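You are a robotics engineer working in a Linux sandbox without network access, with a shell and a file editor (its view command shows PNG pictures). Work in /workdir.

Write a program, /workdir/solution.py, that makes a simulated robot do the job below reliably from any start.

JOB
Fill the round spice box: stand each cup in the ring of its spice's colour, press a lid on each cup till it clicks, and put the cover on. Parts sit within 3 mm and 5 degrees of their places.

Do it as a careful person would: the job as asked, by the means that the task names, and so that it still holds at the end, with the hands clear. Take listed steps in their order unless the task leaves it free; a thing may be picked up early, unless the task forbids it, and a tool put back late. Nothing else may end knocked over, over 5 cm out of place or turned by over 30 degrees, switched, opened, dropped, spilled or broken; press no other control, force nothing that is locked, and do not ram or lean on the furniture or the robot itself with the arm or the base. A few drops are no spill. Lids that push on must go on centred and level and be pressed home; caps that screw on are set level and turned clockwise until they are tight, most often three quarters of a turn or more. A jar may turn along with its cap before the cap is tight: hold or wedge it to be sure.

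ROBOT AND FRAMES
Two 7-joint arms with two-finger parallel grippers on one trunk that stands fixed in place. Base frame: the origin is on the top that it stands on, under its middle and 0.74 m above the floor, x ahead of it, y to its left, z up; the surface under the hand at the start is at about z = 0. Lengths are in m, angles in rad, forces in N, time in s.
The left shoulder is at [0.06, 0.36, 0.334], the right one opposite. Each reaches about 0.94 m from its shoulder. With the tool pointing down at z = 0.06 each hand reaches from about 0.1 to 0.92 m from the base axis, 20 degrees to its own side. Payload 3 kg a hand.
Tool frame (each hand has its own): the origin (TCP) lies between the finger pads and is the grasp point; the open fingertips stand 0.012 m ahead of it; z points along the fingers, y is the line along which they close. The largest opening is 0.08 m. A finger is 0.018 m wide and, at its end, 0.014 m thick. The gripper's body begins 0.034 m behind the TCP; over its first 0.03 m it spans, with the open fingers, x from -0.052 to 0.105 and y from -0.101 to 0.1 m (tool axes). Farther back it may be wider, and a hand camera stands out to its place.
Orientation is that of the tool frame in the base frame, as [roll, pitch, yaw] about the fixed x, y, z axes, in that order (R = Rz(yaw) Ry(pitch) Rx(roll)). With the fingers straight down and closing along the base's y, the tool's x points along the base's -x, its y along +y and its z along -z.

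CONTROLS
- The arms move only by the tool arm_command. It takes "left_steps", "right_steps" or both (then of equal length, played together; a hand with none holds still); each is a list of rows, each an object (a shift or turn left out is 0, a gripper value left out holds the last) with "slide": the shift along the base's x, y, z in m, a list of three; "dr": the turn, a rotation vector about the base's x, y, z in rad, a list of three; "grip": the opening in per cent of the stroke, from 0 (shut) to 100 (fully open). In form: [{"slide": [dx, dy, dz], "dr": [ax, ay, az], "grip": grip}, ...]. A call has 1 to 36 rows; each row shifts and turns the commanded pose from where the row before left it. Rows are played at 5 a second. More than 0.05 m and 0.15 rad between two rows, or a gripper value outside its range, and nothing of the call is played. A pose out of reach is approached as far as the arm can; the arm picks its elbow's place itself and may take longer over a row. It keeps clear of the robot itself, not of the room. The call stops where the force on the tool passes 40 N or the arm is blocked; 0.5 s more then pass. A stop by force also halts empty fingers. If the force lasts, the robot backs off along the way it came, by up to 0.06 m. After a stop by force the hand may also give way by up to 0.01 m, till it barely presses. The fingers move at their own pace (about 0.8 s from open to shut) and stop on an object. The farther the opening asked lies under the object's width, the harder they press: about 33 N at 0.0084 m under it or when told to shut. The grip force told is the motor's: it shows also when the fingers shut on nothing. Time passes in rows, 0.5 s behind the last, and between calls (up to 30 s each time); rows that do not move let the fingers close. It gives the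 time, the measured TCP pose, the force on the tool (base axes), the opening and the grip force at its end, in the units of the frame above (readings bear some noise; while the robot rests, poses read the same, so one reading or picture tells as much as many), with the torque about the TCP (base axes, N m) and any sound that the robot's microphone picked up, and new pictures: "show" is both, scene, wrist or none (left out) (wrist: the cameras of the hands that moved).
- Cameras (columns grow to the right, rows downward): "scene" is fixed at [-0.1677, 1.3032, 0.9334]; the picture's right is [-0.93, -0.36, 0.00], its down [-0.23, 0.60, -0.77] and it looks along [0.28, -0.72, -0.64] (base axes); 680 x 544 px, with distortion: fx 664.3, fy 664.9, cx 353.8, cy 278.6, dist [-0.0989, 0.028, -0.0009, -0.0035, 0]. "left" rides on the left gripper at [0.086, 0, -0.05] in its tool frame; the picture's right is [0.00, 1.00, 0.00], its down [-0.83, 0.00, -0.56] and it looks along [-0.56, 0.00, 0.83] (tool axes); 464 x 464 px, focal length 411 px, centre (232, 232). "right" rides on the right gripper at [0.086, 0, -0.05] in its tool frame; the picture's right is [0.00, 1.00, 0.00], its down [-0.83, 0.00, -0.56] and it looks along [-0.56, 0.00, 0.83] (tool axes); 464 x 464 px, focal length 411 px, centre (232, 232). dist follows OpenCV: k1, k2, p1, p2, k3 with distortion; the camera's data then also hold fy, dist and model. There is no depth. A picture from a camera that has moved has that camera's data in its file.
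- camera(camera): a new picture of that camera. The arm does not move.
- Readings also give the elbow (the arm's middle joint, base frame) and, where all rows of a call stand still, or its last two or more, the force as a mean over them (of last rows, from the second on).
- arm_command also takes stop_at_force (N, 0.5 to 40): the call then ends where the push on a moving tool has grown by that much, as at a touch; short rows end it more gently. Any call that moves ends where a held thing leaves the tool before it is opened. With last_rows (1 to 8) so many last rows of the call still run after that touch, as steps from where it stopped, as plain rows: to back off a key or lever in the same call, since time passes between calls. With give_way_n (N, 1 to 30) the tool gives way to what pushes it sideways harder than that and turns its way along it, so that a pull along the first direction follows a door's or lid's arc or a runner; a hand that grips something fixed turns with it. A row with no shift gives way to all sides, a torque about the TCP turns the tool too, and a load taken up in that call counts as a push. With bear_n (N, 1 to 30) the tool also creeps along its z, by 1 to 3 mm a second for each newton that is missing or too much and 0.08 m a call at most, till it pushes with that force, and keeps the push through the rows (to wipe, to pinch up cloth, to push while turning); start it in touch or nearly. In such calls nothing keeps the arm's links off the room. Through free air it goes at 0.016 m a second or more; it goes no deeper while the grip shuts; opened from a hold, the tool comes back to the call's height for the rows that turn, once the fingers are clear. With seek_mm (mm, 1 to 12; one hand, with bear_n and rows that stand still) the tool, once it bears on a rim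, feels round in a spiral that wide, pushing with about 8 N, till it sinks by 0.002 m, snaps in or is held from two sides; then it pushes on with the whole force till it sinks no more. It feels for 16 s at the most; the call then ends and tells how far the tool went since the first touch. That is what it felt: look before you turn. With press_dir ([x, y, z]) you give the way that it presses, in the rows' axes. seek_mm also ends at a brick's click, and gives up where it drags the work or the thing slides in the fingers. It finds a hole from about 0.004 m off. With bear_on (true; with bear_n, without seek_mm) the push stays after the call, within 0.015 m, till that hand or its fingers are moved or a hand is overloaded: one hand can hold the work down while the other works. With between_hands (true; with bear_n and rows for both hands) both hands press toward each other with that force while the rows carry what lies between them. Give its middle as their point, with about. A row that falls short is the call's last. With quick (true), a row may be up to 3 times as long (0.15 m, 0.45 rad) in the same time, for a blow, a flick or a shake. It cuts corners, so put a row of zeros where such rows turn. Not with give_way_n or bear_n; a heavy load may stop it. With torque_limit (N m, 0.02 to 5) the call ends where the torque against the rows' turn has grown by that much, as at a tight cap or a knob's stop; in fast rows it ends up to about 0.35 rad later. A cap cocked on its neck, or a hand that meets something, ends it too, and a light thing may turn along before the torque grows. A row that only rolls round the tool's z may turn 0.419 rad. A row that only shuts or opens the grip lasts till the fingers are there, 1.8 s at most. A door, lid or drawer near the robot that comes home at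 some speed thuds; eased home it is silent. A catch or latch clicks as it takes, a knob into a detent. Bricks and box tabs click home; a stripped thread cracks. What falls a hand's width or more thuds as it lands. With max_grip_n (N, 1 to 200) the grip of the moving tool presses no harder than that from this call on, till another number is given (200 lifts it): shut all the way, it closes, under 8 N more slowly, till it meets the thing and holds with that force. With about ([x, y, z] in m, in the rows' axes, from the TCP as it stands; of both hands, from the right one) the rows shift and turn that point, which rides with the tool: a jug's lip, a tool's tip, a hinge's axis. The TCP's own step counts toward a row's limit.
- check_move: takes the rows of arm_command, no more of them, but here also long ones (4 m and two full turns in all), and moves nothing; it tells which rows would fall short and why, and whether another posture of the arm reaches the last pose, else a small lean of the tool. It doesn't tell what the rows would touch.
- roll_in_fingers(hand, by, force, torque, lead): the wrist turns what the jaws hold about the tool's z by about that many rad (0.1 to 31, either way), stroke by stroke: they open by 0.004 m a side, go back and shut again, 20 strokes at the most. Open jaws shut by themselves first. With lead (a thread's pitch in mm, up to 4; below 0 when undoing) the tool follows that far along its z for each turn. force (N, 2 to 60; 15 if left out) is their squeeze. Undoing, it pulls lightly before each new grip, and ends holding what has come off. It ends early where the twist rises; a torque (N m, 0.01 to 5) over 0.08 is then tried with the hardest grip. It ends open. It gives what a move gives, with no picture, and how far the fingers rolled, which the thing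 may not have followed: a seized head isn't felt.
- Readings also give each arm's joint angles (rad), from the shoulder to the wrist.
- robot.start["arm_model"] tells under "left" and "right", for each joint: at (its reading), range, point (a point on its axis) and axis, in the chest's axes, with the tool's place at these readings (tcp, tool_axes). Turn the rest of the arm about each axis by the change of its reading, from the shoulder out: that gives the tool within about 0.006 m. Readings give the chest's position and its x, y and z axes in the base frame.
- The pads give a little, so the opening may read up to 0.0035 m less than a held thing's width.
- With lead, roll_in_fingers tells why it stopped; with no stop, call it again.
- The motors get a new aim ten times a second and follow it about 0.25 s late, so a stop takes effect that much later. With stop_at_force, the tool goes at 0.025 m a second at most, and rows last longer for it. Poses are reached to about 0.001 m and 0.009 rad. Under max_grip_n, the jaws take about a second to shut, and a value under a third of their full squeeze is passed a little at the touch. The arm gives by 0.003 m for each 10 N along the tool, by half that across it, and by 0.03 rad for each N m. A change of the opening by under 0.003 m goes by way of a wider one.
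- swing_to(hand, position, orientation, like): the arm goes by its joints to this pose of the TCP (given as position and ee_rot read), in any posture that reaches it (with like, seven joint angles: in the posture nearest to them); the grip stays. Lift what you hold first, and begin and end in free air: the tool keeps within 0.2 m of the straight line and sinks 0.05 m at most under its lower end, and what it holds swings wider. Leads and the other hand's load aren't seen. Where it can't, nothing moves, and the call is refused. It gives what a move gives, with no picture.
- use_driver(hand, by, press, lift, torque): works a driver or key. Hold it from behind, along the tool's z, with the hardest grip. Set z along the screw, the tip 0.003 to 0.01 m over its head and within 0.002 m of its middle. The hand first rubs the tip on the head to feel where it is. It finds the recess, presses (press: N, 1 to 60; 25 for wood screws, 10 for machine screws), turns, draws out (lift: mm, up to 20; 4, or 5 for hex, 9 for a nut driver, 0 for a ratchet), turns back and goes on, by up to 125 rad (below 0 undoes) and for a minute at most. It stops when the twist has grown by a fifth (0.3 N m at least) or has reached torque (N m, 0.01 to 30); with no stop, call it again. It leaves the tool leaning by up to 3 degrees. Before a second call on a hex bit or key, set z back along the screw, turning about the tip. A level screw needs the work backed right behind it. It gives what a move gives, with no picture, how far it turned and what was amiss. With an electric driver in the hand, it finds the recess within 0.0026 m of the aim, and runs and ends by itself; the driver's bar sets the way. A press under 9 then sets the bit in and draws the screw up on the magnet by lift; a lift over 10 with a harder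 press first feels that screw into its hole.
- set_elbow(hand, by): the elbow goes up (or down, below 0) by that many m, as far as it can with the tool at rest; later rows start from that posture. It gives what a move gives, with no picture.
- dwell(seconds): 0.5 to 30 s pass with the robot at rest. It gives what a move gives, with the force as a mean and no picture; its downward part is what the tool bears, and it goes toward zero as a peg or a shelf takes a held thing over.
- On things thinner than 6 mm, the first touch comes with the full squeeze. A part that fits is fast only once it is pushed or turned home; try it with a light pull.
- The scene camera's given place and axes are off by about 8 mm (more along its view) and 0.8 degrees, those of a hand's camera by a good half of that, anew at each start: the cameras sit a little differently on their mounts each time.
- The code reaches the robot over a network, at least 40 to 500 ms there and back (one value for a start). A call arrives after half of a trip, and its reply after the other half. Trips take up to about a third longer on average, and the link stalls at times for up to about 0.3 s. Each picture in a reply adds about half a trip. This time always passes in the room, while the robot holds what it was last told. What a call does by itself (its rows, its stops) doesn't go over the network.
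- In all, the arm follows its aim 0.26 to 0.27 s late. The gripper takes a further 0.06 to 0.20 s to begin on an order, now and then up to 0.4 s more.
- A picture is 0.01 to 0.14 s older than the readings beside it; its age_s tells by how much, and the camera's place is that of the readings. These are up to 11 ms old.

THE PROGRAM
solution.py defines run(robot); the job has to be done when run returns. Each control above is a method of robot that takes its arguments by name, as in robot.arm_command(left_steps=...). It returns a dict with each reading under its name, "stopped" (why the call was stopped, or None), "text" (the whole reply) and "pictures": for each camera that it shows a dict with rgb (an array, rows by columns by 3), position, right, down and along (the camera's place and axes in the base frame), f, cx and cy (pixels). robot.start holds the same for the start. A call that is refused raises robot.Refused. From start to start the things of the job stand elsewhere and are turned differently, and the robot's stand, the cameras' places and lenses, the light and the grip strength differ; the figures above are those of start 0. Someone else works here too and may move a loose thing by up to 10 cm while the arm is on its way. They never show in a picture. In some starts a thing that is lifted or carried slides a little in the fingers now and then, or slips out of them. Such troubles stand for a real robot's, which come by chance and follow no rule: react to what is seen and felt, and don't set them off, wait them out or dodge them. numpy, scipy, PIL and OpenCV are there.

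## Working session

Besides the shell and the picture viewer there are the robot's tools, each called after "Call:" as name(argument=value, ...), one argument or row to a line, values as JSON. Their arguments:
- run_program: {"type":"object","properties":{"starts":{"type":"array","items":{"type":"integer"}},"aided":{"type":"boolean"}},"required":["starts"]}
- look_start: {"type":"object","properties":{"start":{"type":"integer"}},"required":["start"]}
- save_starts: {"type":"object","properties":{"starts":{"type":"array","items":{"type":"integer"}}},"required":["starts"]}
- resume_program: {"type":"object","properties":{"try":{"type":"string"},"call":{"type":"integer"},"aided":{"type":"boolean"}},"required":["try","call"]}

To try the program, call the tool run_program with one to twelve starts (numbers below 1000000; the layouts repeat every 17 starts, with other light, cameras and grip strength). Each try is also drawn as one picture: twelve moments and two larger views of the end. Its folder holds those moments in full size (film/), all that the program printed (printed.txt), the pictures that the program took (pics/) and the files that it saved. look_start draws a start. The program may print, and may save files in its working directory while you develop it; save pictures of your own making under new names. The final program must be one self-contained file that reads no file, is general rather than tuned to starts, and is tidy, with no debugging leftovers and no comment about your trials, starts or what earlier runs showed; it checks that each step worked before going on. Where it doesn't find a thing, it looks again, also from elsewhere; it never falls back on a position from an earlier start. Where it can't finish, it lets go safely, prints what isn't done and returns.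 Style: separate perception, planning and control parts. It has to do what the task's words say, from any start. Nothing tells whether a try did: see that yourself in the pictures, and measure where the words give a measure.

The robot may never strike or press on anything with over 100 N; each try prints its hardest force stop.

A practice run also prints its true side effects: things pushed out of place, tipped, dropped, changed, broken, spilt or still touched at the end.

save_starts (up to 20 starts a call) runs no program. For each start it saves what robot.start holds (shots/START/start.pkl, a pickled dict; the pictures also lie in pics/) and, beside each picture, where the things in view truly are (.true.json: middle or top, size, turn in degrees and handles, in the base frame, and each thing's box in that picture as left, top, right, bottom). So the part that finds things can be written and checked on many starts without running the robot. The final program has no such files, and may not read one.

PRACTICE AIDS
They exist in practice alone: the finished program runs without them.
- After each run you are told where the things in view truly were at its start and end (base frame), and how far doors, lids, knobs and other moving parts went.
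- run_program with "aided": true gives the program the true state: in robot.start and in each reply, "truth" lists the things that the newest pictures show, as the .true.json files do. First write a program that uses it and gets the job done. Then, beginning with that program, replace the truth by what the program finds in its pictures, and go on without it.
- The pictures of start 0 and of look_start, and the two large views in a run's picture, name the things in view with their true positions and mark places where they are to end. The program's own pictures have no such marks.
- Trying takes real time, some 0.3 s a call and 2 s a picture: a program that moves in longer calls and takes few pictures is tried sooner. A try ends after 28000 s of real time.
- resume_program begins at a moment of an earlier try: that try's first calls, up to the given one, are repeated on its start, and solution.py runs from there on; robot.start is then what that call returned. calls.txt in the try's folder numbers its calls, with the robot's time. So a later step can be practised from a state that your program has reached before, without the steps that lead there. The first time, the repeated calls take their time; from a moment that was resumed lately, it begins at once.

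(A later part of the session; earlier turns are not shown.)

```bash
cd /workdir; cat dev/src/g_job.py
```

```text
# ======================================================================================
# The job
# ======================================================================================

SAFE_HEIGHT = 0.42
# Bearing and reach from the arm's base of each spot that the survey looks at, the camera's distance and its slant.
SURVEY_VIEWS = {hand: [(side * bearing, 0.325, 0.56, -0.06) for bearing in (outmost, 0.3, -0.35, -1.05)]
                + [(side * bearing, 0.54, 0.5, 0.1) for bearing in (-0.5, 0.3)]
                for hand, side, outmost in (("left", 1, 1.1), ("right", -1, 0.85))}
# Distance, slant, yaw and sideways aim of the pictures of the box by which a camera is calibrated.
CALIBRATION_VIEWS = ((0.3, 0.0, 0.7, 0.0), (0.2, 0.6, -0.6, 0.03), (0.22, 0.3, 0.6, -0.04),
                     (0.19, 0.6, 1.8, -0.03), (0.22, 0.3, 3.0, 0.04), (0.2, 0.5, 4.2, 0.0))
ENTRY = {"cup": 0.017, "lid": 0.011, "cover": 0.013}  # over its seat, a part is lined up at this height
PLAY = {"cup": 0.002, "lid": 0.0015, "cover": 0.0025}  # the radius of the spiral that works it in
LID_FORCE = 12
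SURE_TRUST = 0.75  # a part whose sightings sum to less may be something else
ATTEMPTS, ROUNDS = 8, 4


class Setback(Exception):
    """A step didn't go as planned; the job looks again and tries anew."""


class OutOfReach(Setback):
    """No part that would do can be taken for now."""


class Blocked(Setback):
    """The load doesn't get down onto its seat."""


class Job:
    def __init__(self, robot):
        self.arms, self.planner, self.scene = Arms(robot), Planner(), Scene()
        self.load = None       # the grip on the part that a hand holds
        self.lost_at = None  # where a part has just gone missing

    # ---- getting about

    def grip_of(self, hand):
        return self.load if self.load and self.load.hand == hand else None

    def follow(self, hand, goal):
        """Take one arm to a posture. False if there is no way or the robot refuses it."""
        route = self.planner.route(hand, self.arms.joints(hand), goal, self.arms.joints(OTHER[hand]), self.grip_of(hand))
        for posture in route or []:
            arrived = self.arms.swing(hand, posture)
            self.check_load()
            if not arrived:
                return False
        return route is not None

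    def park(self, hand):
        goal = self.planner.waiting_posture(hand, self.grip_of(hand))
        return np.abs(self.arms.joints(hand) - goal).max() < 0.2 or self.follow(hand, goal)

    def travel(self, hand, goal):
        self.park(OTHER[hand])
        return self.follow(hand, goal)

    def rise(self, hand):
        """Go up from wherever the hand is low, to a height at which it can travel."""
        position, rotation = self.arms.pose(hand)
        lowest = self.load.foot_at((position, rotation))[2] if self.grip_of(hand) else position[2] - 0.015
        if lowest < LOOSE_HEIGHT + TRAVEL_MARGIN:
            self.arms.slide(hand, way_up(position, rotation)[1:], stop_at_force=15)

    # ---- looking

    def look(self, hand, target, distance, slant, yaws):
        """A picture of a spot; None if the hand can't get to such a view."""
        if self.grip_of(hand):
            return None
        for posture in self.planner.viewpoints(hand, target, distance, slant, np.atleast_1d(yaws), self.arms.joints(hand)):
            if self.travel(hand, posture):
                if self.arms.opening(hand) < FULL_OPENING - 0.003:
                    self.arms.set_opening(hand, FULL_OPENING)
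                return self.arms.picture(hand)
        return None

    def look_from_above(self, spot, distance):
        for hand in sorted(HANDS, key=lambda hand: np.linalg.norm(spot - SHOULDER * MIRROR[hand])):
            for slant in (0.1, 0.4):
                view = self.look(hand, spot, distance, slant, ANY_YAW[::3])
                if view:
                    return view
        return None

    def survey(self, swivel=0.0):
        """Pictures of the whole table from high up."""
        views = []
        for hand, rounds in SURVEY_VIEWS.items():
            base = SHOULDER * MIRROR[hand] * LEVEL
            for bearing, reach, height, slant in rounds:
                views.append(self.look(hand, base + reach * heading(bearing + swivel), height, slant,
                                       bearing + swivel + np.array([0, -0.2, 0.2])))
        return [view for view in views if view]

    def read_survey(self, views):
        self.scene.parts = []
        for view in views:
            view.correct(self.arms.corrections[view.hand])
            update_parts(self.scene, view, 0.33)
        self.scene.forget_doubles(SURE_TRUST)
        self.planner.set_clutter(clutter_heights(views, self.scene.cylinders() + list(STAND)))

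    def sight_box(self, views):
        known = self.scene.box or Box(np.zeros(3), 0.0)
        found = [sighting for view in views if (sighting := find_box(view, known, view.aim(), 0.33))]
        if found:
            self.scene.box = max(found, key=lambda sighting: sighting[0])[1]
        return bool(found)

    def calibrate_cameras(self):
        """A hand that is too far off for a view takes it from another side, or leans its camera towards the box."""
        views = []
        for hand in HANDS:
            for distance, slant, yaw, aside in CALIBRATION_VIEWS:
                yaw = yaw * MIRROR[hand][1]
                aim = self.scene.box.centre + RING_HEIGHT * UP + aside * heading(yaw + np.pi / 2)
                choices = [(slant, yaw + np.linspace(-0.5, 0.5, 5))] + [(slant - more, ANY_YAW[::2]) for more in (0, 0.3, 0.6, 0.9)]
                views.append(next(filter(None, (self.look(hand, aim, distance, *choice) for choice in choices)), None))
        result = calibrate([view for view in views if view], self.scene.box)
        if result:
            self.arms.corrections, self.scene.box = result
        return bool(result)

    def get_to_know_the_table(self):
        for hand in HANDS:
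            position = self.arms.pose(hand)[0]
            self.arms.slide(hand, [np.r_[position[:2], max(position[2], SAFE_HEIGHT)]], step=0.04)
        for swivel in (0.0, 0.3, -0.3):
            views = self.survey(swivel)
            if self.sight_box(views):
                self.read_survey(views)
                if self.calibrate_cameras():
                    self.read_survey(views)
                    return True
        return False

    def look_round(self, spot, distance):
        """Pictures of a spot from above and from up to three sides."""
        hands = sorted(HANDS, key=lambda hand: np.linalg.norm(spot - SHOULDER * MIRROR[hand]))
        views = [self.look_from_above(spot, distance)]
        for yaw in (1.05, -1.05, np.pi):
            looks = (self.look(hand, spot, distance, slant, yaw + np.linspace(-0.7, 0.7, 5)) for slant in (0.6, 0.35) for hand in hands)
            views.append(next(filter(None, looks), None))
        return [view for view in views if view]

    def look_for_fallen(self, kind, spice, spots):
        """Search the box and these spots for a part that lies any way round."""
        found = []
        for spot, reach in [(self.scene.box.centre, 0.135 if kind == "lid" else 0.15)] + [(spot, 0.06) for spot in spots]:
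            views = self.look_round(spot + 0.025 * UP, 0.33 if kind == "cover" else 0.28)
            if len(views) > 1:
                self.scene.box = confirm_box(views[0], self.scene.box) or self.scene.box
                found.append(replace(FallenPartSearch(views, self.scene, kind, spot, reach).find(), spice=spice))
                note("fallen?", found[-1], found[-1].middle, found[-1].axis, found[-1].trust)
        part = max(found, key=lambda part: part.trust, default=None)
        if part and part.trust > FALLEN_SCORE:
            ring = seat_taken_by(part, self.scene.box, self.arms.clicks)
            if ring is None:
                self.scene.parts.append(replace(part, trust=99))
            elif part.trust > SEATED_SCORE:
                self.scene.box = self.scene.box.with_part(kind, ring)

    def is_missing(self, kind, spice):
        """Whether fewer such parts are known than are needed. What stands among the clutter may only look like one."""
        known = sum(part.trust > SURE_TRUST and not self.planner.is_cluttered(part.foot) for part in self.scene.matching(kind, spice))
        return known < sum(kind != "cup" or self.scene.box.spices[ring] == spice for ring in self.scene.box.lacking(kind))

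    def search(self, kind, spice):
        """Look for a part that is missing: where it was last, then all over the table, then among fallen things."""
        view, self.lost_at = self.lost_at is not None and self.look_from_above(self.lost_at * LEVEL, 0.4), None
        if view:
            update_parts(self.scene, view, 0.25)
            note("looked", *[p for p in self.scene.parts if np.linalg.norm(p.foot - view.aim()) < 0.15])
        if not self.is_missing(kind, spice):
            return
        views = self.survey(self.planner.random.choice([0.0, 0.2]))
        self.scene.parts = [part for part in self.scene.parts if (part.kind, part.fallen) != (kind, True)]
        for view in views:
            update_parts(self.scene, view, 0.33)
        self.scene.forget_doubles()
        if self.is_missing(kind, spice):
            sure = replace(self.scene, parts=[part for part in self.scene.parts if part.trust > SURE_TRUST])
            heights = clutter_heights(views, sure.cylinders() + list(STAND))
            note("new spots", *new_spots(heights, self.planner.heights))
            self.look_for_fallen(kind, spice, new_spots(heights, self.planner.heights)[:2])
            if self.is_missing(kind, spice):  # it may have been taken for clutter
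                self.planner.set_clutter(np.minimum(heights, self.planner.heights))

    def find_box_again(self):
        view = self.look_from_above(self.scene.box.centre, 0.4)
        if not (view and self.sight_box([view])) and not self.sight_box(self.survey()):
            raise Setback("the box isn't to be seen")
        view = self.look_from_above(self.scene.box.centre, 0.26)
        self.scene.box = (view and locate_box(view, self.scene.box)) or self.scene.box

    # ---- taking a part

    def lose(self, part, reason):
        self.scene.remove(part)
        self.lost_at = part.foot
        raise Setback(reason)

    def check_load(self):
        if self.load and self.arms.opening(self.load.hand) < self.load.width - 0.005:
            self.lost_at, self.load = self.load.foot_at(self.arms.pose(self.load.hand)), None
            raise Setback("it has left the fingers")

    def measure_load(self, view):
        if not self.load.askew:
            grip, score = locate_held(view, self.load)
            note("held", (grip.foot - self.load.foot) * 1e3, round(grip.lean - self.load.lean, 3), round(score, 2))
            self.load = grip if score > FAIR_SCORE else self.load

    def pick_up(self, kind, spice, ring):
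        """Take a part that would do. Gives the stance on which it is to be brought down."""
        joints = {hand: self.arms.joints(hand) for hand in HANDS}
        for part in self.scene.matching(kind, spice)[:3]:
            for take, put in chain([] if part.fallen else self.planner.transfers(part, self.scene, ring, joints),
                                   self.planner.rescues(part, self.scene, joints)):
                note("take", part, take, put)
                if self.travel(take.grip.hand, take.high):
                    self.grasp(part, take)
                    return put
        raise OutOfReach("none is found within reach")

    def check_place(self, hand, part, reach, least_score):
        """Look whether the part still stands where it was seen. Gives the picture and the part's place in it."""
        view = self.arms.picture(hand)
        fix = locate(view, part.kind, part.foot, reach)
        note("place", fix, (fix.foot - part.foot) * 1e3)
        if fix.score < least_score:
            self.lose(part, "it isn't where it was seen")
        return view, fix.foot

    def lined_up(self, part, stance):
        """The stance moved to where a picture from above the part shows it."""
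        view, part.foot = self.check_place(stance.grip.hand, part, 0.008, FAIR_SCORE)
        update_parts(self.scene, view, 0.15)
        if part.kind == "cup" and spice_in(view, part.foot) not in (part.spice, None):
            self.lose(part, "it holds another spice")
        stance, shift = replace(stance, foot=part.foot + stance.foot[2] * UP), np.linalg.norm((part.foot - stance.foot)[:2])
        if shift > 0.012 or not self.planner.still_fits(stance, self.scene, part):
            raise Setback("things aren't placed as they were")
        return stance

    def descend(self, part, stance):
        """Bring the open fingers down round a part, with a look at each stage of the way if it stands upright."""
        hand = stance.grip.hand
        low, rotation = stance.grip.tool_poses(stance.foot + 0.004 * UP, stance.yaw)
        for point, least_score in zip(way_up(low, rotation)[1::-1], (0.33, POOR_SCORE)):
            if not self.arms.slide(hand, [point], rotation, stop_at_force=GUARD_FORCE):
                self.lose(part, "the fingers met something on the way down")
            camera_height = (point + rotation @ CAMERA_PLACE - part.middle)[2]
            if not part.fallen and camera_height > 0.025:  # from lower down the camera sees it edge-on
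                self.check_place(hand, part, 0.002, least_score)
        self.arms.bring_foot(stance.grip, stance.foot)
        note("at grasp", (stance.grip.foot_at(self.arms.pose(hand)) - stance.foot) * 1e3)

    def grasp(self, part, stance):
        hand = stance.grip.hand
        self.arms.set_opening(hand, stance.opening)
        self.descend(part, stance if part.fallen else self.lined_up(part, stance))
        self.arms.set_opening(hand, 0)
        note("closed", self.arms.opening(hand))
        grip = stance.grip.taken(part, self.arms.pose(hand))
        if abs(self.arms.opening(hand) - grip.width) > (0.004 if part.fallen else 0.003):
            self.arms.set_opening(hand, stance.opening)
            self.lose(part, "the fingers didn't close on it")
        self.load, self.arms.clicks = grip, 0
        self.scene.remove(part)
        self.arms.slide(hand, way_up(*self.arms.pose(hand))[1:])
        self.check_load()

    # ---- bringing it down

    def lower(self, foot, yaw, entry):
        """Bring the load down until it is lined up at this height over a spot. False if it meets something."""
        low, rotation = self.load.tool_poses(foot, yaw)
        free = (self.arms.slide(self.load.hand, [way_up(low, rotation)[1], low + entry * UP], rotation, stop_at_force=GUARD_FORCE)
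                and self.arms.bring_foot(self.load, foot + entry * UP))
        self.check_load()
        return free

    def let_go(self):
        grip, self.load = self.load, None
        self.arms.set_opening(grip.hand, open_to_release(grip))
        self.arms.slide(grip.hand, way_up(*self.arms.pose(grip.hand))[1:], stop_at_force=GUARD_FORCE)

    def set_down(self, stance, spice):
        """Stand the load on the table."""
        hand, kind = self.load.hand, self.load.kind
        view = self.arms.picture(hand)
        self.measure_load(view)
        update_parts(self.scene, view.past(self.load), 0.15)
        if not self.planner.still_fits(stance, self.scene):
            raise Setback("the spot for it isn't free")
        free = self.lower(stance.foot, stance.yaw, 0.005)
        self.arms.push_down(hand, 0.008, TOUCH_FORCE)
        foot = self.load.foot_at(self.arms.pose(hand)) * LEVEL
        if self.load.askew or not free:
            self.lost_at = foot
        else:
            self.scene.parts.append(Part(kind, foot, spice, trust=99))
        self.let_go()

    def find_seat(self, view, stance, ring):
        """Where the load's foot is to go, by a picture from above the seat."""
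        kind, view = self.load.kind, view.past(self.load)
        box = locate_box(view, self.scene.box)
        if box is None:
            self.find_box_again()
            raise Setback("the box has been moved")
        self.scene.box, seat = box, locate_seat(view, box, kind, ring)
        note("box", (seat - stance.foot) * 1e3)
        if (np.linalg.norm(seat - stance.foot) > 0.012 or abs(self.load.lean - stance.grip.lean) > 0.1
                or not self.planner.seat_stances(self.load, self.scene, ring, np.array([stance.yaw]))):
            raise Setback("the box or the hold isn't as planned")
        return seat

    def push_home(self, seat):
        """Push the load down on its seat and work it in where it catches.

        A lid is home when it clicks, a cup when it stops at the right depth. The cover may rest
        on one side and yet seem deep enough, so it is always worked in.
        """
        hand, kind, aim = self.load.hand, self.load.kind, seat

        def miss():
            return aim - self.load.foot_at(self.arms.pose(hand))

        for attempt, force in enumerate(TOUCH_FORCE * np.array([1, 1, 1.5, 3.0])):
            if attempt:
                self.arms.work_in(hand, miss() * LEVEL, PLAY[kind])
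                note("worked", -miss() * 1e3, self.arms.force(hand))
                aim = aim + 0.0005 * (self.arms.force(hand) * LEVEL).clip(-2, 2)
            touched = self.arms.push_down(hand, max(-miss()[2], 0) + 0.004, force)
            self.check_load()
            note("pushed", (self.load.foot_at(self.arms.pose(hand)) - seat) * 1e3, self.arms.clicks, self.arms.force(hand), touched)
            if kind == "lid" and self.arms.clicks:
                self.arms.push_down(hand, 0.006, LID_FORCE)
                return True
            if kind != "lid" and touched and abs(miss()[2]) < 0.004 and (kind == "cup" or attempt):
                return True
        return False

    def check_seated(self, hand, kind, ring):
        """Count the part as fitted if pictures show it on its seat. It takes several to tell whether the cover is level."""
        if kind == "cover":
            return self.look_for_fallen(kind, "", [])
        box = self.scene.box.with_part(kind, ring)
        views = chain([self.arms.picture(hand)], (self.look_from_above(box.ring(ring), distance) for distance in (0.18, 0.25)))
        view = next((view for view in views if view and is_in_place(view, box, kind, ring)), None)
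        if view:
            self.scene.box = confirm_box(view, box) or box

    def seat(self, stance, ring):
        """Put the load in its place, let go, and look whether it has stayed there."""
        hand, kind = self.load.hand, self.load.kind
        view = self.arms.picture(hand)
        self.measure_load(view)
        seat = self.find_seat(view, stance, ring)
        if not self.lower(seat, stance.yaw, ENTRY[kind]):
            raise Blocked("it met something on the way down")
        note("entry", (self.load.foot_at(self.arms.pose(hand)) - seat) * 1e3)
        if not self.push_home(seat):
            raise Blocked("it didn't go home")
        self.let_go()
        self.check_seated(hand, kind, ring)
        if ring in self.scene.box.lacking(kind):
            self.lost_at = seat
            raise Setback("it isn't to be seen in its place")

    def carry_to(self, stances):
        """Take the load to the first of these stances that the arm gets to."""
        for stance in stances:
            if self.travel(self.load.hand, stance.high):
                return stance
        raise Setback("there is no way on with it")

    def ways_on(self, ring=None):
        """Stances for the load: over its seat in this ring if it can get there, else over the table."""
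        if ring is not None:
            yield from self.planner.to_seat(self.load, self.scene, ring, self.arms.joints(self.load.hand))
        yield from self.planner.to_table(self.load, self.scene, self.arms.joints(self.load.hand), self.load.hand)

    def recover(self, name, setback):
        print(f"{name}: {setback}")
        for hand in HANDS:
            self.rise(hand)

    def put_aside(self, spice):
        """Stand any load on the table; with no way there, let it down where it is."""
        for _ in range(3):
            try:
                if self.load:
                    self.set_down(self.carry_to(self.ways_on()), spice)
            except Setback as setback:
                self.recover("putting it aside", setback)
        if self.load:
            self.arms.push_down(self.load.hand, self.load.foot_at(self.arms.pose(self.load.hand))[2] + 0.003, TOUCH_FORCE)
            self.let_go()

    # ---- the job as a whole

    def fit(self, kind, ring):
        """Bring the part that belongs in this ring, or on the box, to its seat. It ends with empty hands."""
        spice = self.scene.box.spices[ring] if kind == "cup" else ""
        blocked = 0
        for _ in range(ATTEMPTS):
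            try:
                if not self.load and (self.lost_at is not None or not self.scene.matching(kind, spice)):
                    self.search(kind, spice)
                if ring not in self.scene.box.lacking(kind):
                    return
                planned = [] if self.load else [self.pick_up(kind, spice, ring)]
                stance = self.carry_to(chain(planned, self.ways_on(ring)))
                if stance.on_box:
                    return self.seat(stance, ring)
                self.set_down(stance, spice)
            except Setback as setback:
                self.recover(f"{spice} {kind}".strip(), setback)
                blocked += isinstance(setback, Blocked)
                if isinstance(setback, OutOfReach) or blocked > 1:
                    break
        self.put_aside(spice)

    def fill_box(self):
        """Cups, lids, cover. A part that can't be fitted now gets another turn after the others of its kind."""
        for kind in SHAPES:
            for again in range(ROUNDS):
                if again and self.scene.box.lacking(kind):
                    self.lost_at = self.scene.box.centre
                for ring in self.scene.box.lacking(kind):
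                    self.fit(kind, ring)
            if self.scene.box.lacking(kind):
                return

    def report(self):
        box = self.scene.box
        if box is None or not box.spices:
            return "Not done: the box wasn't found, so nothing was moved."
        undone = [f"the {box.spices[ring]} {kind}" for kind in ("cup", "lid") for ring in box.lacking(kind)]
        return "Done." if box.covered else f"Not fitted: {', '.join(undone + ['the cover'])}."

    def work(self):
        if self.get_to_know_the_table():
            self.fill_box()
        for hand in HANDS:
            self.park(hand)
        print(self.report())


def run(robot):
    Job(robot).work()
```

```bash
cd /workdir; cat dev/src/a_model.py dev/src/b_see.py
```

```text
"""Fill the round spice box: each cup into its ring, a lid on each cup, then the cover.

The file has five parts: the model of the robot and the things, perception (pictures to
places), planning (places to joint paths), control (paths and touches to robot calls) and
the job itself. Lengths are in m, angles in rad, forces in N.
"""
from dataclasses import dataclass, field, replace
from functools import cached_property
from itertools import chain, product

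import cv2
import numpy as np
from scipy import ndimage
from scipy.optimize import differential_evolution, least_squares, linear_sum_assignment
from scipy.spatial.distance import cdist
from scipy.spatial.transform import Rotation

# ======================================================================================
# Model: the robot
# ======================================================================================

HANDS = ("left", "right")
OTHER = {"left": "right", "right": "left"}
UP = np.array([0.0, 0.0, 1.0])
LEVEL = np.array([1.0, 1.0, 0.0])

# The left arm is the mirror image of the right one, so one chain serves for both.
MIRROR = {"left": np.array([1.0, -1.0, 1.0]), "right": np.ones(3)}
SHOULDER = np.array([0.06, -0.36, 0.334])
CHAIN = ((0, 0, 0), (0, 0, -1), (0, 0.316, 1), (0.0825, 0, 1),  # offset, length, quarter twists
         (-0.0825, 0.384, -1), (0, 0, 1), (0.088, 0, 1))
TOOL_LENGTH = 0.207
JOINT_SIGN = np.array([1, 1, 1, -1, 1, -1, 1.0])
JOINT_ZERO = np.array([0, 0, 0, 0, 0, np.pi, np.pi])
JOINT_LOW = np.array([-2.862, -1.727, -2.862, 0.105, -2.862, -0.575, -3.647])
JOINT_HIGH = np.array([2.862, 1.727, 2.862, 3.036, 2.862, 3.124, 2.076])
FULL_OPENING = 0.08
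CAMERA_PLACE = np.array([0.086, 0.0, -0.05])
CAMERA_LEAN = 0.596  # between the camera's line of sight and the fingers
RIGHTING_LEANS, RIGHTING_ROLL = (-0.5, 0.8), 0.5  # so far the hand turns to stand a fallen part up

# Spheres that cover the arm: link (7 is the tool), centre in its frame, radius.
ARM_SPHERES = np.array([
    (0, 0, -.08, 0, .06), (0, 0, -.03, 0, .06), (0, 0, 0, -.07, .06), (0, 0, 0, -.12, .06),
    (0, 0, 0, -.17, .06), (1, 0, 0, .03, .06), (1, 0, 0, .08, .06), (1, 0, -.07, .03, .055),
    (1, 0, -.12, 0, .06), (1, 0, -.17, 0, .06), (2, 0, 0, -.1, .06), (2, 0, 0, -.06, .05),
    (2, .08, .06, 0, .055), (2, .08, .02, 0, .055), (3, 0, 0, .02, .055), (3, 0, 0, .06, .055),
    (3, -.08, .06, 0, .055), (3, -.08, .095, 0, .06), (4, 0, 0, -.22, .06), (4, 0, .05, -.18, .05),
    (4, 0, .08, -.14, .035), (4, 0, .085, -.1, .035), (4, 0, .09, -.05, .035), (4, 0, .055, 0, .05),
    (4, 0, .08, 0, .05), (5, 0, 0, 0, .05), (5, .085, -.01, 0, .048), (5, .085, .035, 0, .048),
    (6, 0, 0, .07, .048), (6, 0, .06, .082, .03), (6, 0, -.06, .082, .03), (7, .095, 0, -.062, .022),
    (7, .055, 0, -.08, .015), (7, -.035, 0, -.062, .025), (7, 0, .035, -.01, .022), (7, 0, -.035, -.01, .022),
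    *[(7, 0, y, z, .028) for y in (-.078, -.026, .026, .078) for z in (-.058, -.09)]])
SPHERE_LINK = ARM_SPHERES[:, 0].astype(int)
SPHERE_RADIUS = ARM_SPHERES[:, 4]
SELF_PAIRS = np.nonzero(SPHERE_LINK[:, None] - SPHERE_LINK[None, :] >= 3)

# Upright cylinders (x, y, radius, top) that cover the two arm bases and the mast between them.
STAND = np.array([(0.06, 0.36, 0.105, 0.16), (0.06, -0.36, 0.105, 0.16), (0, 0, 0.058, 0.07),
                  (0, 0, 0.05, 0.11), (-0.005, 0, 0.027, 0.2), (-0.03, 0, 0.027, 0.35),
                  (-0.06, 0, 0.04, 1.5)])


def unit(v):
    return v / np.linalg.norm(v, axis=-1, keepdims=True)


def wrap(angle):
    return (angle + np.pi) % (2 * np.pi) - np.pi


def heading(angle):
    """Level unit vectors at these angles from the x axis."""
    angle = np.asarray(angle, float)
    return np.stack([np.cos(angle), np.sin(angle), np.zeros_like(angle)], -1)


def turn(axis, angle):
    """Rotation matrices about the x (0), y (1) or z (2) axis."""
    angle = np.asarray(angle, float)
    i, j = (axis + 1) % 3, (axis + 2) % 3
    m = np.zeros(angle.shape + (3, 3))
    m[..., axis, axis] = 1
    m[..., i, i] = m[..., j, j] = np.cos(angle)
    m[..., j, i] = np.sin(angle)
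    m[..., i, j] = -np.sin(angle)
    return m


def tool_rotation(yaw, lean):
    """Fingers down and closing level; a positive lean lifts the camera's side of the hand."""
    return turn(2, yaw) @ turn(1, np.pi + np.asarray(lean))


def link_frames(hand, joints):
    """Axes (n, 8, 3, 3) and origins (n, 8, 3) of the seven links and the tool."""
    angles = np.atleast_2d(joints) * JOINT_SIGN + JOINT_ZERO
    axes, origins = np.empty((len(angles), 8, 3, 3)), np.empty((len(angles), 8, 3))
    rot, at = np.eye(3)[None], SHOULDER
    for i, (offset, length, twist) in enumerate(CHAIN):
        at = at + offset * rot[:, :, 0]
        rot = rot @ turn(0, twist * np.pi / 2) @ turn(2, angles[:, i])
        at = at + length * rot[:, :, 2]
        axes[:, i], origins[:, i] = rot, at
    axes[:, 7], origins[:, 7] = rot * MIRROR[hand], at + TOOL_LENGTH * rot[:, :, 2]
    return axes * MIRROR[hand][:, None], origins * MIRROR[hand]


def tool_pose(hand, joints):
    axes, origins = link_frames(hand, joints)
    return origins[:, 7], axes[:, 7]


def arm_spheres(axes, origins):
    return origins[:, SPHERE_LINK] + np.einsum("nmij,mj->nmi", axes[:, SPHERE_LINK], ARM_SPHERES[:, 1:4])


def tool_jacobian(hand, joints):
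    """Tool position, tool axes and the Jacobian (n, 6, 7) of shift and turn."""
    axes, origins = link_frames(hand, joints)
    spin = axes[:, :7, :, 2] * JOINT_SIGN[:, None] * MIRROR[hand][1]
    shift = np.cross(spin, origins[:, 7:] - origins[:, :7])
    return origins[:, 7], axes[:, 7], np.concatenate([shift, spin], 2).transpose(0, 2, 1)


def joint_margin(joints):
    return np.minimum(joints - JOINT_LOW, JOINT_HIGH - joints)


def all_postures(hand, position, rotation, last_joint):
    """The four joint solutions (4, n, 7) for tool poses and angles of the last joint; NaN if none."""
    position, rotation = position * MIRROR[hand], rotation * MIRROR[hand] * MIRROR[hand][:, None]
    q7 = last_joint + np.pi
    wrist_axes = rotation @ turn(2, -q7) @ turn(0, -np.pi / 2)
    back = SHOULDER - (position - TOOL_LENGTH * rotation[:, :, 2] - CHAIN[6][0] * wrist_axes[:, :, 0])
    upper, fore = complex(-CHAIN[3][0], -CHAIN[2][1]), complex(CHAIN[4][0], CHAIN[4][1])
    solutions = []
    with np.errstate(invalid="ignore"):
        bend = np.arccos((abs(upper) ** 2 + abs(fore) ** 2 - (back ** 2).sum(1)) / (2 * abs(upper * fore)))
        q4 = wrap(np.angle(upper / fore) + bend)
        in_elbow = upper * np.exp(-1j * q4) - fore
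        in_wrist = np.einsum("nji,nj->ni", wrist_axes, back)
        roll = np.arcsin(in_wrist[:, 2] / in_elbow.real)
        for q5 in (roll, np.pi - roll):
            q6 = np.arctan2(in_elbow.imag, in_elbow.real * np.cos(q5)) - np.arctan2(in_wrist[:, 1], in_wrist[:, 0])
            rest = turn(0, np.pi / 2) @ turn(2, q4) @ turn(1, q5) @ turn(2, q6)
            m = wrist_axes @ rest.transpose(0, 2, 1)
            for s in (1, -1):
                q1, q3 = np.arctan2(s * m[:, 1, 2], s * m[:, 0, 2]), np.arctan2(s * m[:, 2, 1], -s * m[:, 2, 0])
                solutions.append(np.stack([q1, s * np.arccos(m[:, 2, 2]), q3, q4, q5, q6, q7], 1))
    middle = (JOINT_LOW + JOINT_HIGH) / 2
    return middle + wrap((np.array(solutions) - JOINT_ZERO) * JOINT_SIGN - middle)


def least_step(jacobian, error):
    """The smallest damped joint step that takes out the error."""
    flipped = jacobian.transpose(0, 2, 1)
    gram = jacobian @ flipped + 1e-5 * np.eye(jacobian.shape[1])
    step = (flipped @ np.linalg.solve(gram, error[..., None]))[..., 0]
    return step * np.minimum(1, 0.3 / (np.abs(step).max(1, keepdims=True) + 1e-9))


def nearest_posture(hand, position, rotation, joints):
    """Joints (n, 7) near the given ones that reach the tool poses, and whether they do."""
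    joints = np.atleast_2d(joints)
    for _ in range(12):
        at, axes, jacobian = tool_jacobian(hand, joints)
        error = np.c_[position - at, Rotation.from_matrix(rotation @ axes.transpose(0, 2, 1)).as_rotvec()]
        if np.abs(error).max() < 2e-5:
            break
        joints = joints + least_step(jacobian, error)
    return joints, (np.abs(error).max(1) < 3e-4) & (joint_margin(joints).min(1) > 0.015)


def hand_outline(opening):
    """Points on the edges of the gripper, its camera and its fingers, in the tool frame."""
    body = [(x, y, -0.034) for x in (-0.021, 0.021) for y in np.linspace(-0.1, 0.1, 13)]
    body += [(x, y, z) for x in (-0.025, 0.025) for y in np.linspace(-0.1, 0.1, 7) for z in (-0.065, -0.1)]
    body += [(-0.052, y, z) for y in (-0.018, 0, 0.018) for z in (-0.042, -0.08)]
    body += [(x, y, z) for y in (-0.015, 0.015) for x, z in ((0.111, -0.071), (0.105, -0.055), (0.087, -0.043))]
    sections = ((0.012, 0.014), (0.003, 0.014), (-0.006, 0.014), (-0.014, 0.02), (-0.022, 0.026))
    fingers = [(x, side * (opening / 2 + share * thick), z) for z, thick in sections for side in (-1, 1)
               for x, share in ((-0.009, 0), (0.009, 0), (-0.009, 1), (0, 1), (0.009, 1))]
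    return np.array(body + fingers)


# ======================================================================================
# Model: the things
# ======================================================================================

@dataclass(frozen=True)
class Shape:
    radius: float
    height: float
    grip_width: float   # the opening that is read while it is held
    grip_height: float  # of the fingertips' lowest corner over its foot
    seat: float         # height of its foot when it is in its place


SHAPES = {"cup": Shape(0.024, 0.040, 0.047, 0.024, 0.004),
          "lid": Shape(0.025, 0.012, 0.0495, 0.0022, 0.037),
          "cover": Shape(0.1085, 0.055, 0.029, 0.037, 0.026)}
BOX_RADIUS, BOX_BORE, BOX_HEIGHT = 0.1075, 0.1017, 0.035
RING_RADIUS, RING_HEIGHT, RING_SPACING = 0.028, 0.0165, 0.0635
SPICES = ("salt", "turmeric", "chilli", "cardamom", "pepper", "coriander", "cinnamon")
RING_SPOTS = np.vstack([np.zeros(3), RING_SPACING * heading(np.arange(6) * np.pi / 3)])


def half_height(kind, cosine):
    """From a part's middle down to its lowest point, when its axis has this cosine with the vertical."""
    return SHAPES[kind].height / 2 * np.abs(cosine) + SHAPES[kind].radius * np.sqrt(1 - np.minimum(cosine ** 2, 1))


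@dataclass(eq=False)
class Part:
    """A cup, a lid or the cover. It stands upright on the table unless it has fallen."""
    kind: str
    foot: np.ndarray
    spice: str = ""
    trust: float = 0.0  # the scores of its sightings, summed
    fallen: bool = False
    axis: np.ndarray = field(default_factory=UP.copy)

    @property
    def middle(self):
        return self.foot + SHAPES[self.kind].height / 2 * self.axis

    def cylinders(self):
        shape, (x, y, z) = SHAPES[self.kind], self.middle
        if self.kind == "cover" and not self.fallen:
            return [(x, y, shape.radius, 0.03), (x, y, 0.015, shape.height)]
        return [(x, y, shape.radius + 0.005 * self.fallen, z + half_height(self.kind, self.axis[2]))]


@dataclass
class Box:
    """The spice box. Ring 0 is the middle one, rings 1 to 6 go round it from the yaw on."""
    centre: np.ndarray
    yaw: float
    spices: tuple = ()
    filled: frozenset = frozenset()
    lidded: frozenset = frozenset()
    covered: bool = False

    def with_part(self, kind, index):
        return replace(self, filled=self.filled | {index}, lidded=self.lidded | ({index} if kind == "lid" else set()),
                       covered=kind == "cover")

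    def lacking(self, kind):
        """The rings that are still to get such a part; the cover counts for the middle one."""
        done = {"cup": self.filled, "lid": self.lidded, "cover": range(0 if self.covered else 1, 7)}[kind]
        return [index for index in range(7) if index not in done]

    def ring(self, index):
        return self.centre + turn(2, self.yaw) @ RING_SPOTS[index]

    def state(self, index):
        return "lid" if index in self.lidded else "cup" if index in self.filled else "empty"

    def seat(self, kind, index):
        return self.ring(index) + SHAPES[kind].seat * UP

    def cylinders(self, but=None):
        """Its wall, the rings that are filled, and the cups in them with their lids."""
        cup, lid = SHAPES["cup"], SHAPES["lid"]
        return ([(*self.centre[:2], BOX_RADIUS, BOX_HEIGHT, BOX_BORE)]
                + [(*self.ring(i)[:2], RING_RADIUS, RING_HEIGHT) for i in self.filled]
                + [(*self.ring(i)[:2], cup.radius, cup.seat + cup.height) for i in self.filled - {but}]
                + [(*self.ring(i)[:2], lid.radius, lid.seat + lid.height) for i in self.lidded - {but}])


@dataclass(frozen=True, eq=False)
class Grip:
    """How a part sits in a hand: it is upright at this lean, with its foot here in the tool frame.

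    A fallen part may still be askew then, and the foot is the point under its middle. One that
    is pinched between its top and its bottom is righted by a roll of the hand, not by a lean.
    """
    hand: str
    kind: str
    lean: float
    foot: np.ndarray
    askew: float = 0.0
    roll: float = 0.0

    @property
    def frame(self):
        """The part's x, y and z axes as rows, in the tool frame."""
        return tool_rotation(0, self.lean) @ turn(0, self.roll)

    @property
    def axis(self):
        return self.frame[2]

    @property
    def width(self):
        return SHAPES[self.kind].height if self.roll else SHAPES[self.kind].grip_width

    def tool_poses(self, foot, yaw):
        rotation = turn(2, yaw) @ self.frame
        return foot - rotation @ self.foot, rotation

    def taken(self, part, tool):
        """The grip that fingers in this pose get on a part; they centre and square it as they close."""
        position, rotation = tool
        x, y, z = part.axis @ rotation
        if abs(y) > 0.7:
            grip, cosine = replace(self, lean=0.0, roll=-RIGHTING_ROLL * np.sign(y)), np.sin(RIGHTING_ROLL)
        else:
            lean = wrap(np.arctan2(x, -z) - np.mean(RIGHTING_LEANS)) + np.mean(RIGHTING_LEANS)
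            grip = replace(self, lean=np.clip(lean, *RIGHTING_LEANS) if part.fallen else lean)
            cosine = np.cos(lean - grip.lean)
        middle = (part.middle - position) @ rotation * [1, 0, 1]
        return replace(grip, foot=middle - half_height(part.kind, cosine) * grip.axis, askew=np.arccos(cosine))

    def changed(self, change):
        """After the part's top has shifted (three values, in the part's axes) and it has leant about that point."""
        height, leant = SHAPES[self.kind].height, replace(self, lean=self.lean + change[3])
        return replace(leant, foot=self.foot + height * (self.axis - leant.axis) + change[:3] @ self.frame)

    def foot_at(self, tool):
        return tool[0] + tool[1] @ self.foot

    def outline(self):
        """Points round the part's foot, in the tool frame."""
        return self.foot + SHAPES[self.kind].radius * heading(np.arange(12) * np.pi / 6) @ self.frame


@dataclass
class Scene:
    """All that is known of the loose things."""
    box: Box = None
    parts: list = field(default_factory=list)

    def remove(self, part):
        self.parts = [other for other in self.parts if other is not part]

    def matching(self, kind, spice):
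        """The parts of this kind and spice, the surest first."""
        return sorted((part for part in self.parts if (part.kind, part.spice) == (kind, spice)), key=lambda part: -part.trust)

    def forget_doubles(self, most_trust=np.inf):
        """There is one cup of each spice; a second one is something else that looks like it."""
        for ring, spice in enumerate(self.box.spices):
            for part in self.matching("cup", spice)[ring not in self.box.filled:]:
                if part.trust < most_trust:
                    self.remove(part)

    def part_cylinders(self, but=None):
        return [cylinder for part in self.parts if part is not but for cylinder in part.cylinders()]

    def cylinders(self, but=None):
        return self.part_cylinders(but) + [(*self.box.centre[:2], BOX_RADIUS, BOX_HEIGHT)] + self.box.cylinders()[1:]


# ======================================================================================
# Perception
# ======================================================================================

class View:
    """A wrist picture with the corrected place of its camera. Colours are kept as logarithms."""

    def __init__(self, hand, picture, tool, opening, correction):
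        self.hand, self.picture, self.tool, self.opening = hand, picture, tool, opening
        self.colour = np.log(picture["rgb"].astype(np.float32) + 8)
        self.correct(correction)
        inner = opening / 2 - (0.0003 if correction.any() else 0.008)
        finger = np.array([(x, y, z) for x in (-0.0105, 0.0105) for z, outer in ((0.0135, 0.019), (-0.025, 0.07))
                           for y in (inner, opening / 2 + outer)])
        for side in (1, -1):
            self.blank(finger * [1, side, 1], 0 if correction.any() else 25)

    def blank(self, points, margin):
        """Blank out what lies behind a body with these corners in the tool frame."""
        hull = cv2.convexHull(self.project(self.tool[0] + points @ self.tool[1].T).round().astype(np.int32))
        cv2.fillConvexPoly(self.colour, hull - [0, margin], (np.nan,) * 3)
        cv2.fillConvexPoly(self.colour, hull + [0, margin], (np.nan,) * 3)

    def past(self, grip):
        """The same picture with the held part blanked out; of the cover only the knob hides anything."""
        view = View(self.hand, self.picture, self.tool, self.opening, self.correction)
        shape = SHAPES[grip.kind]
        rim = (shape.grip_width / 2 + 0.002) * heading(np.arange(24) * np.pi / 12)
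        points = np.vstack([rim + (0.028 if grip.kind == "cover" else 0) * UP, rim + shape.height * UP])
        view.blank(grip.foot + points @ grip.frame, 2)
        return view

    def correct(self, correction):
        """Apply a shift and a turn, both in the camera's own axes, to its given place."""
        axes = np.column_stack([self.picture[key] for key in ("right", "down", "along")])
        self.correction = correction
        self.position = self.picture["position"] + axes @ correction[:3]
        self.axes = axes @ Rotation.from_rotvec(correction[3:]).as_matrix()

    def project(self, points):
        local = (points - self.position) @ self.axes
        centre = np.array([self.picture["cx"], self.picture["cy"]]) - 0.5
        return centre + self.picture["f"] * local[..., :2] / np.maximum(local[..., 2:], 1e-3)

    def rays(self):
        """The direction in which each pixel looks."""
        row, column = np.indices(self.colour.shape[:2]) + 0.5
        local = [column - self.picture["cx"], row - self.picture["cy"], np.full(row.shape, self.picture["f"])]
        return np.stack(local, -1) @ self.axes.T

    def sample(self, points):
        """The colours at a table of points; NaN where the picture doesn't show them."""
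        pixels = self.project(points).clip(-9, 9999).astype(np.float32)
        return cv2.remap(self.colour, pixels, None, cv2.INTER_LINEAR, borderValue=(np.nan,) * 3)

    @cached_property
    def edges(self):
        """At each pixel the direction across an edge, as a doubled angle, up to 1 long for a strong one."""
        smooth = cv2.GaussianBlur(self.colour, (3, 3), 0.6)
        slope = np.nan_to_num(cv2.Scharr(smooth, -1, 1, 0) + 1j * cv2.Scharr(smooth, -1, 0, 1)) / 32
        power = (np.abs(slope) ** 2).sum(2)
        doubled = (slope ** 2).sum(2) / (0.5 * power + 1.2 * cv2.GaussianBlur(power, (7, 7), 1.5) + 0.03 ** 2)
        return np.dstack([doubled.real, doubled.imag]).astype(np.float32)

    def pixel_size(self, point):
        return np.linalg.norm(point - self.position) / self.picture["f"]

    def aim(self, height=0.0):
        """Where the line of sight meets this height."""
        return self.position + self.axes[:, 2] * (height - self.position[2]) / self.axes[2, 2]

    def shows(self, points):
        return ~np.isnan(self.sample(points[None])[0, :, 0])

    def median_colour(self, centre, inner, outer):
        """Of a level disc or annulus; NaN if less than half of it shows."""
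        points = centre + np.linspace(inner, outer, 8)[:, None, None] * heading(np.arange(40) * np.pi / 20)
        colours = self.sample(points).reshape(-1, 3)
        colours = colours[~np.isnan(colours[:, 0])]
        return np.median(colours, 0) if len(colours) > 160 else np.full(3, np.nan)


def level_grid(centre, half, step):
    line = np.arange(-round(half / step), round(half / step) + 1) * step
    x, y = np.meshgrid(line, line)
    return centre + np.stack([x, y, np.zeros_like(x)], -1)


class Plan:
    """A picture redrawn as seen from straight above, true to scale at one height."""

    def __init__(self, view, centre, half, step):
        self.step, self.points = step, level_grid(centre, half, step)
        blur = 0.7 * max(1.0, view.pixel_size(centre) / step)
        colour = cv2.GaussianBlur(view.sample(self.points), (7, 7), blur)
        slope = (cv2.Sobel(colour, -1, 1, 0) + 1j * cv2.Sobel(colour, -1, 0, 1)) * blur / 8
        self.known = (~np.isnan(slope[..., 0])).astype(np.float32)
        self.slope = np.nan_to_num(slope)

    def along_circle(self, values, radius, order):
        """At each point, the mean round it of the values' part that points away from it."""
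        reach = int(radius / self.step) + 2
        y, x = np.mgrid[-reach:reach + 1, -reach:reach + 1]
        band = np.clip(1.2 - np.abs(np.hypot(x, y) - radius / self.step), 0, 1)
        kernel = band / band.sum() * np.exp(1j * order * np.arctan2(y, x))
        return sum(cv2.filter2D(np.float32(part(values)), -1, np.float32(part(kernel)), borderType=cv2.BORDER_CONSTANT)
                   for part in (np.real, np.imag))

    def roundness(self, radius):
        """How much of a circle round each point lies on an edge of any colour (up to 1)."""
        doubled = (self.slope ** 2).sum(2) / ((np.abs(self.slope) ** 2).sum(2) + 0.03 ** 2)
        return self.along_circle(doubled, radius, 2)

    def brightening(self, radius):
        """How much of a circle round each point has brighter steel just outside (-1 to 1)."""
        blue = self.slope[..., 2]
        return self.along_circle(blue / np.hypot(np.abs(blue), 0.02), radius, 1)

    def peaks(self, score, least, apart):
        size = 2 * int(apart / self.step) + 1
        top = (score >= cv2.dilate(score, np.ones((size, size), np.uint8))) & (score > least)
        return sorted(zip(score[top].tolist(), self.points[top]), key=lambda peak: -peak[0])
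```

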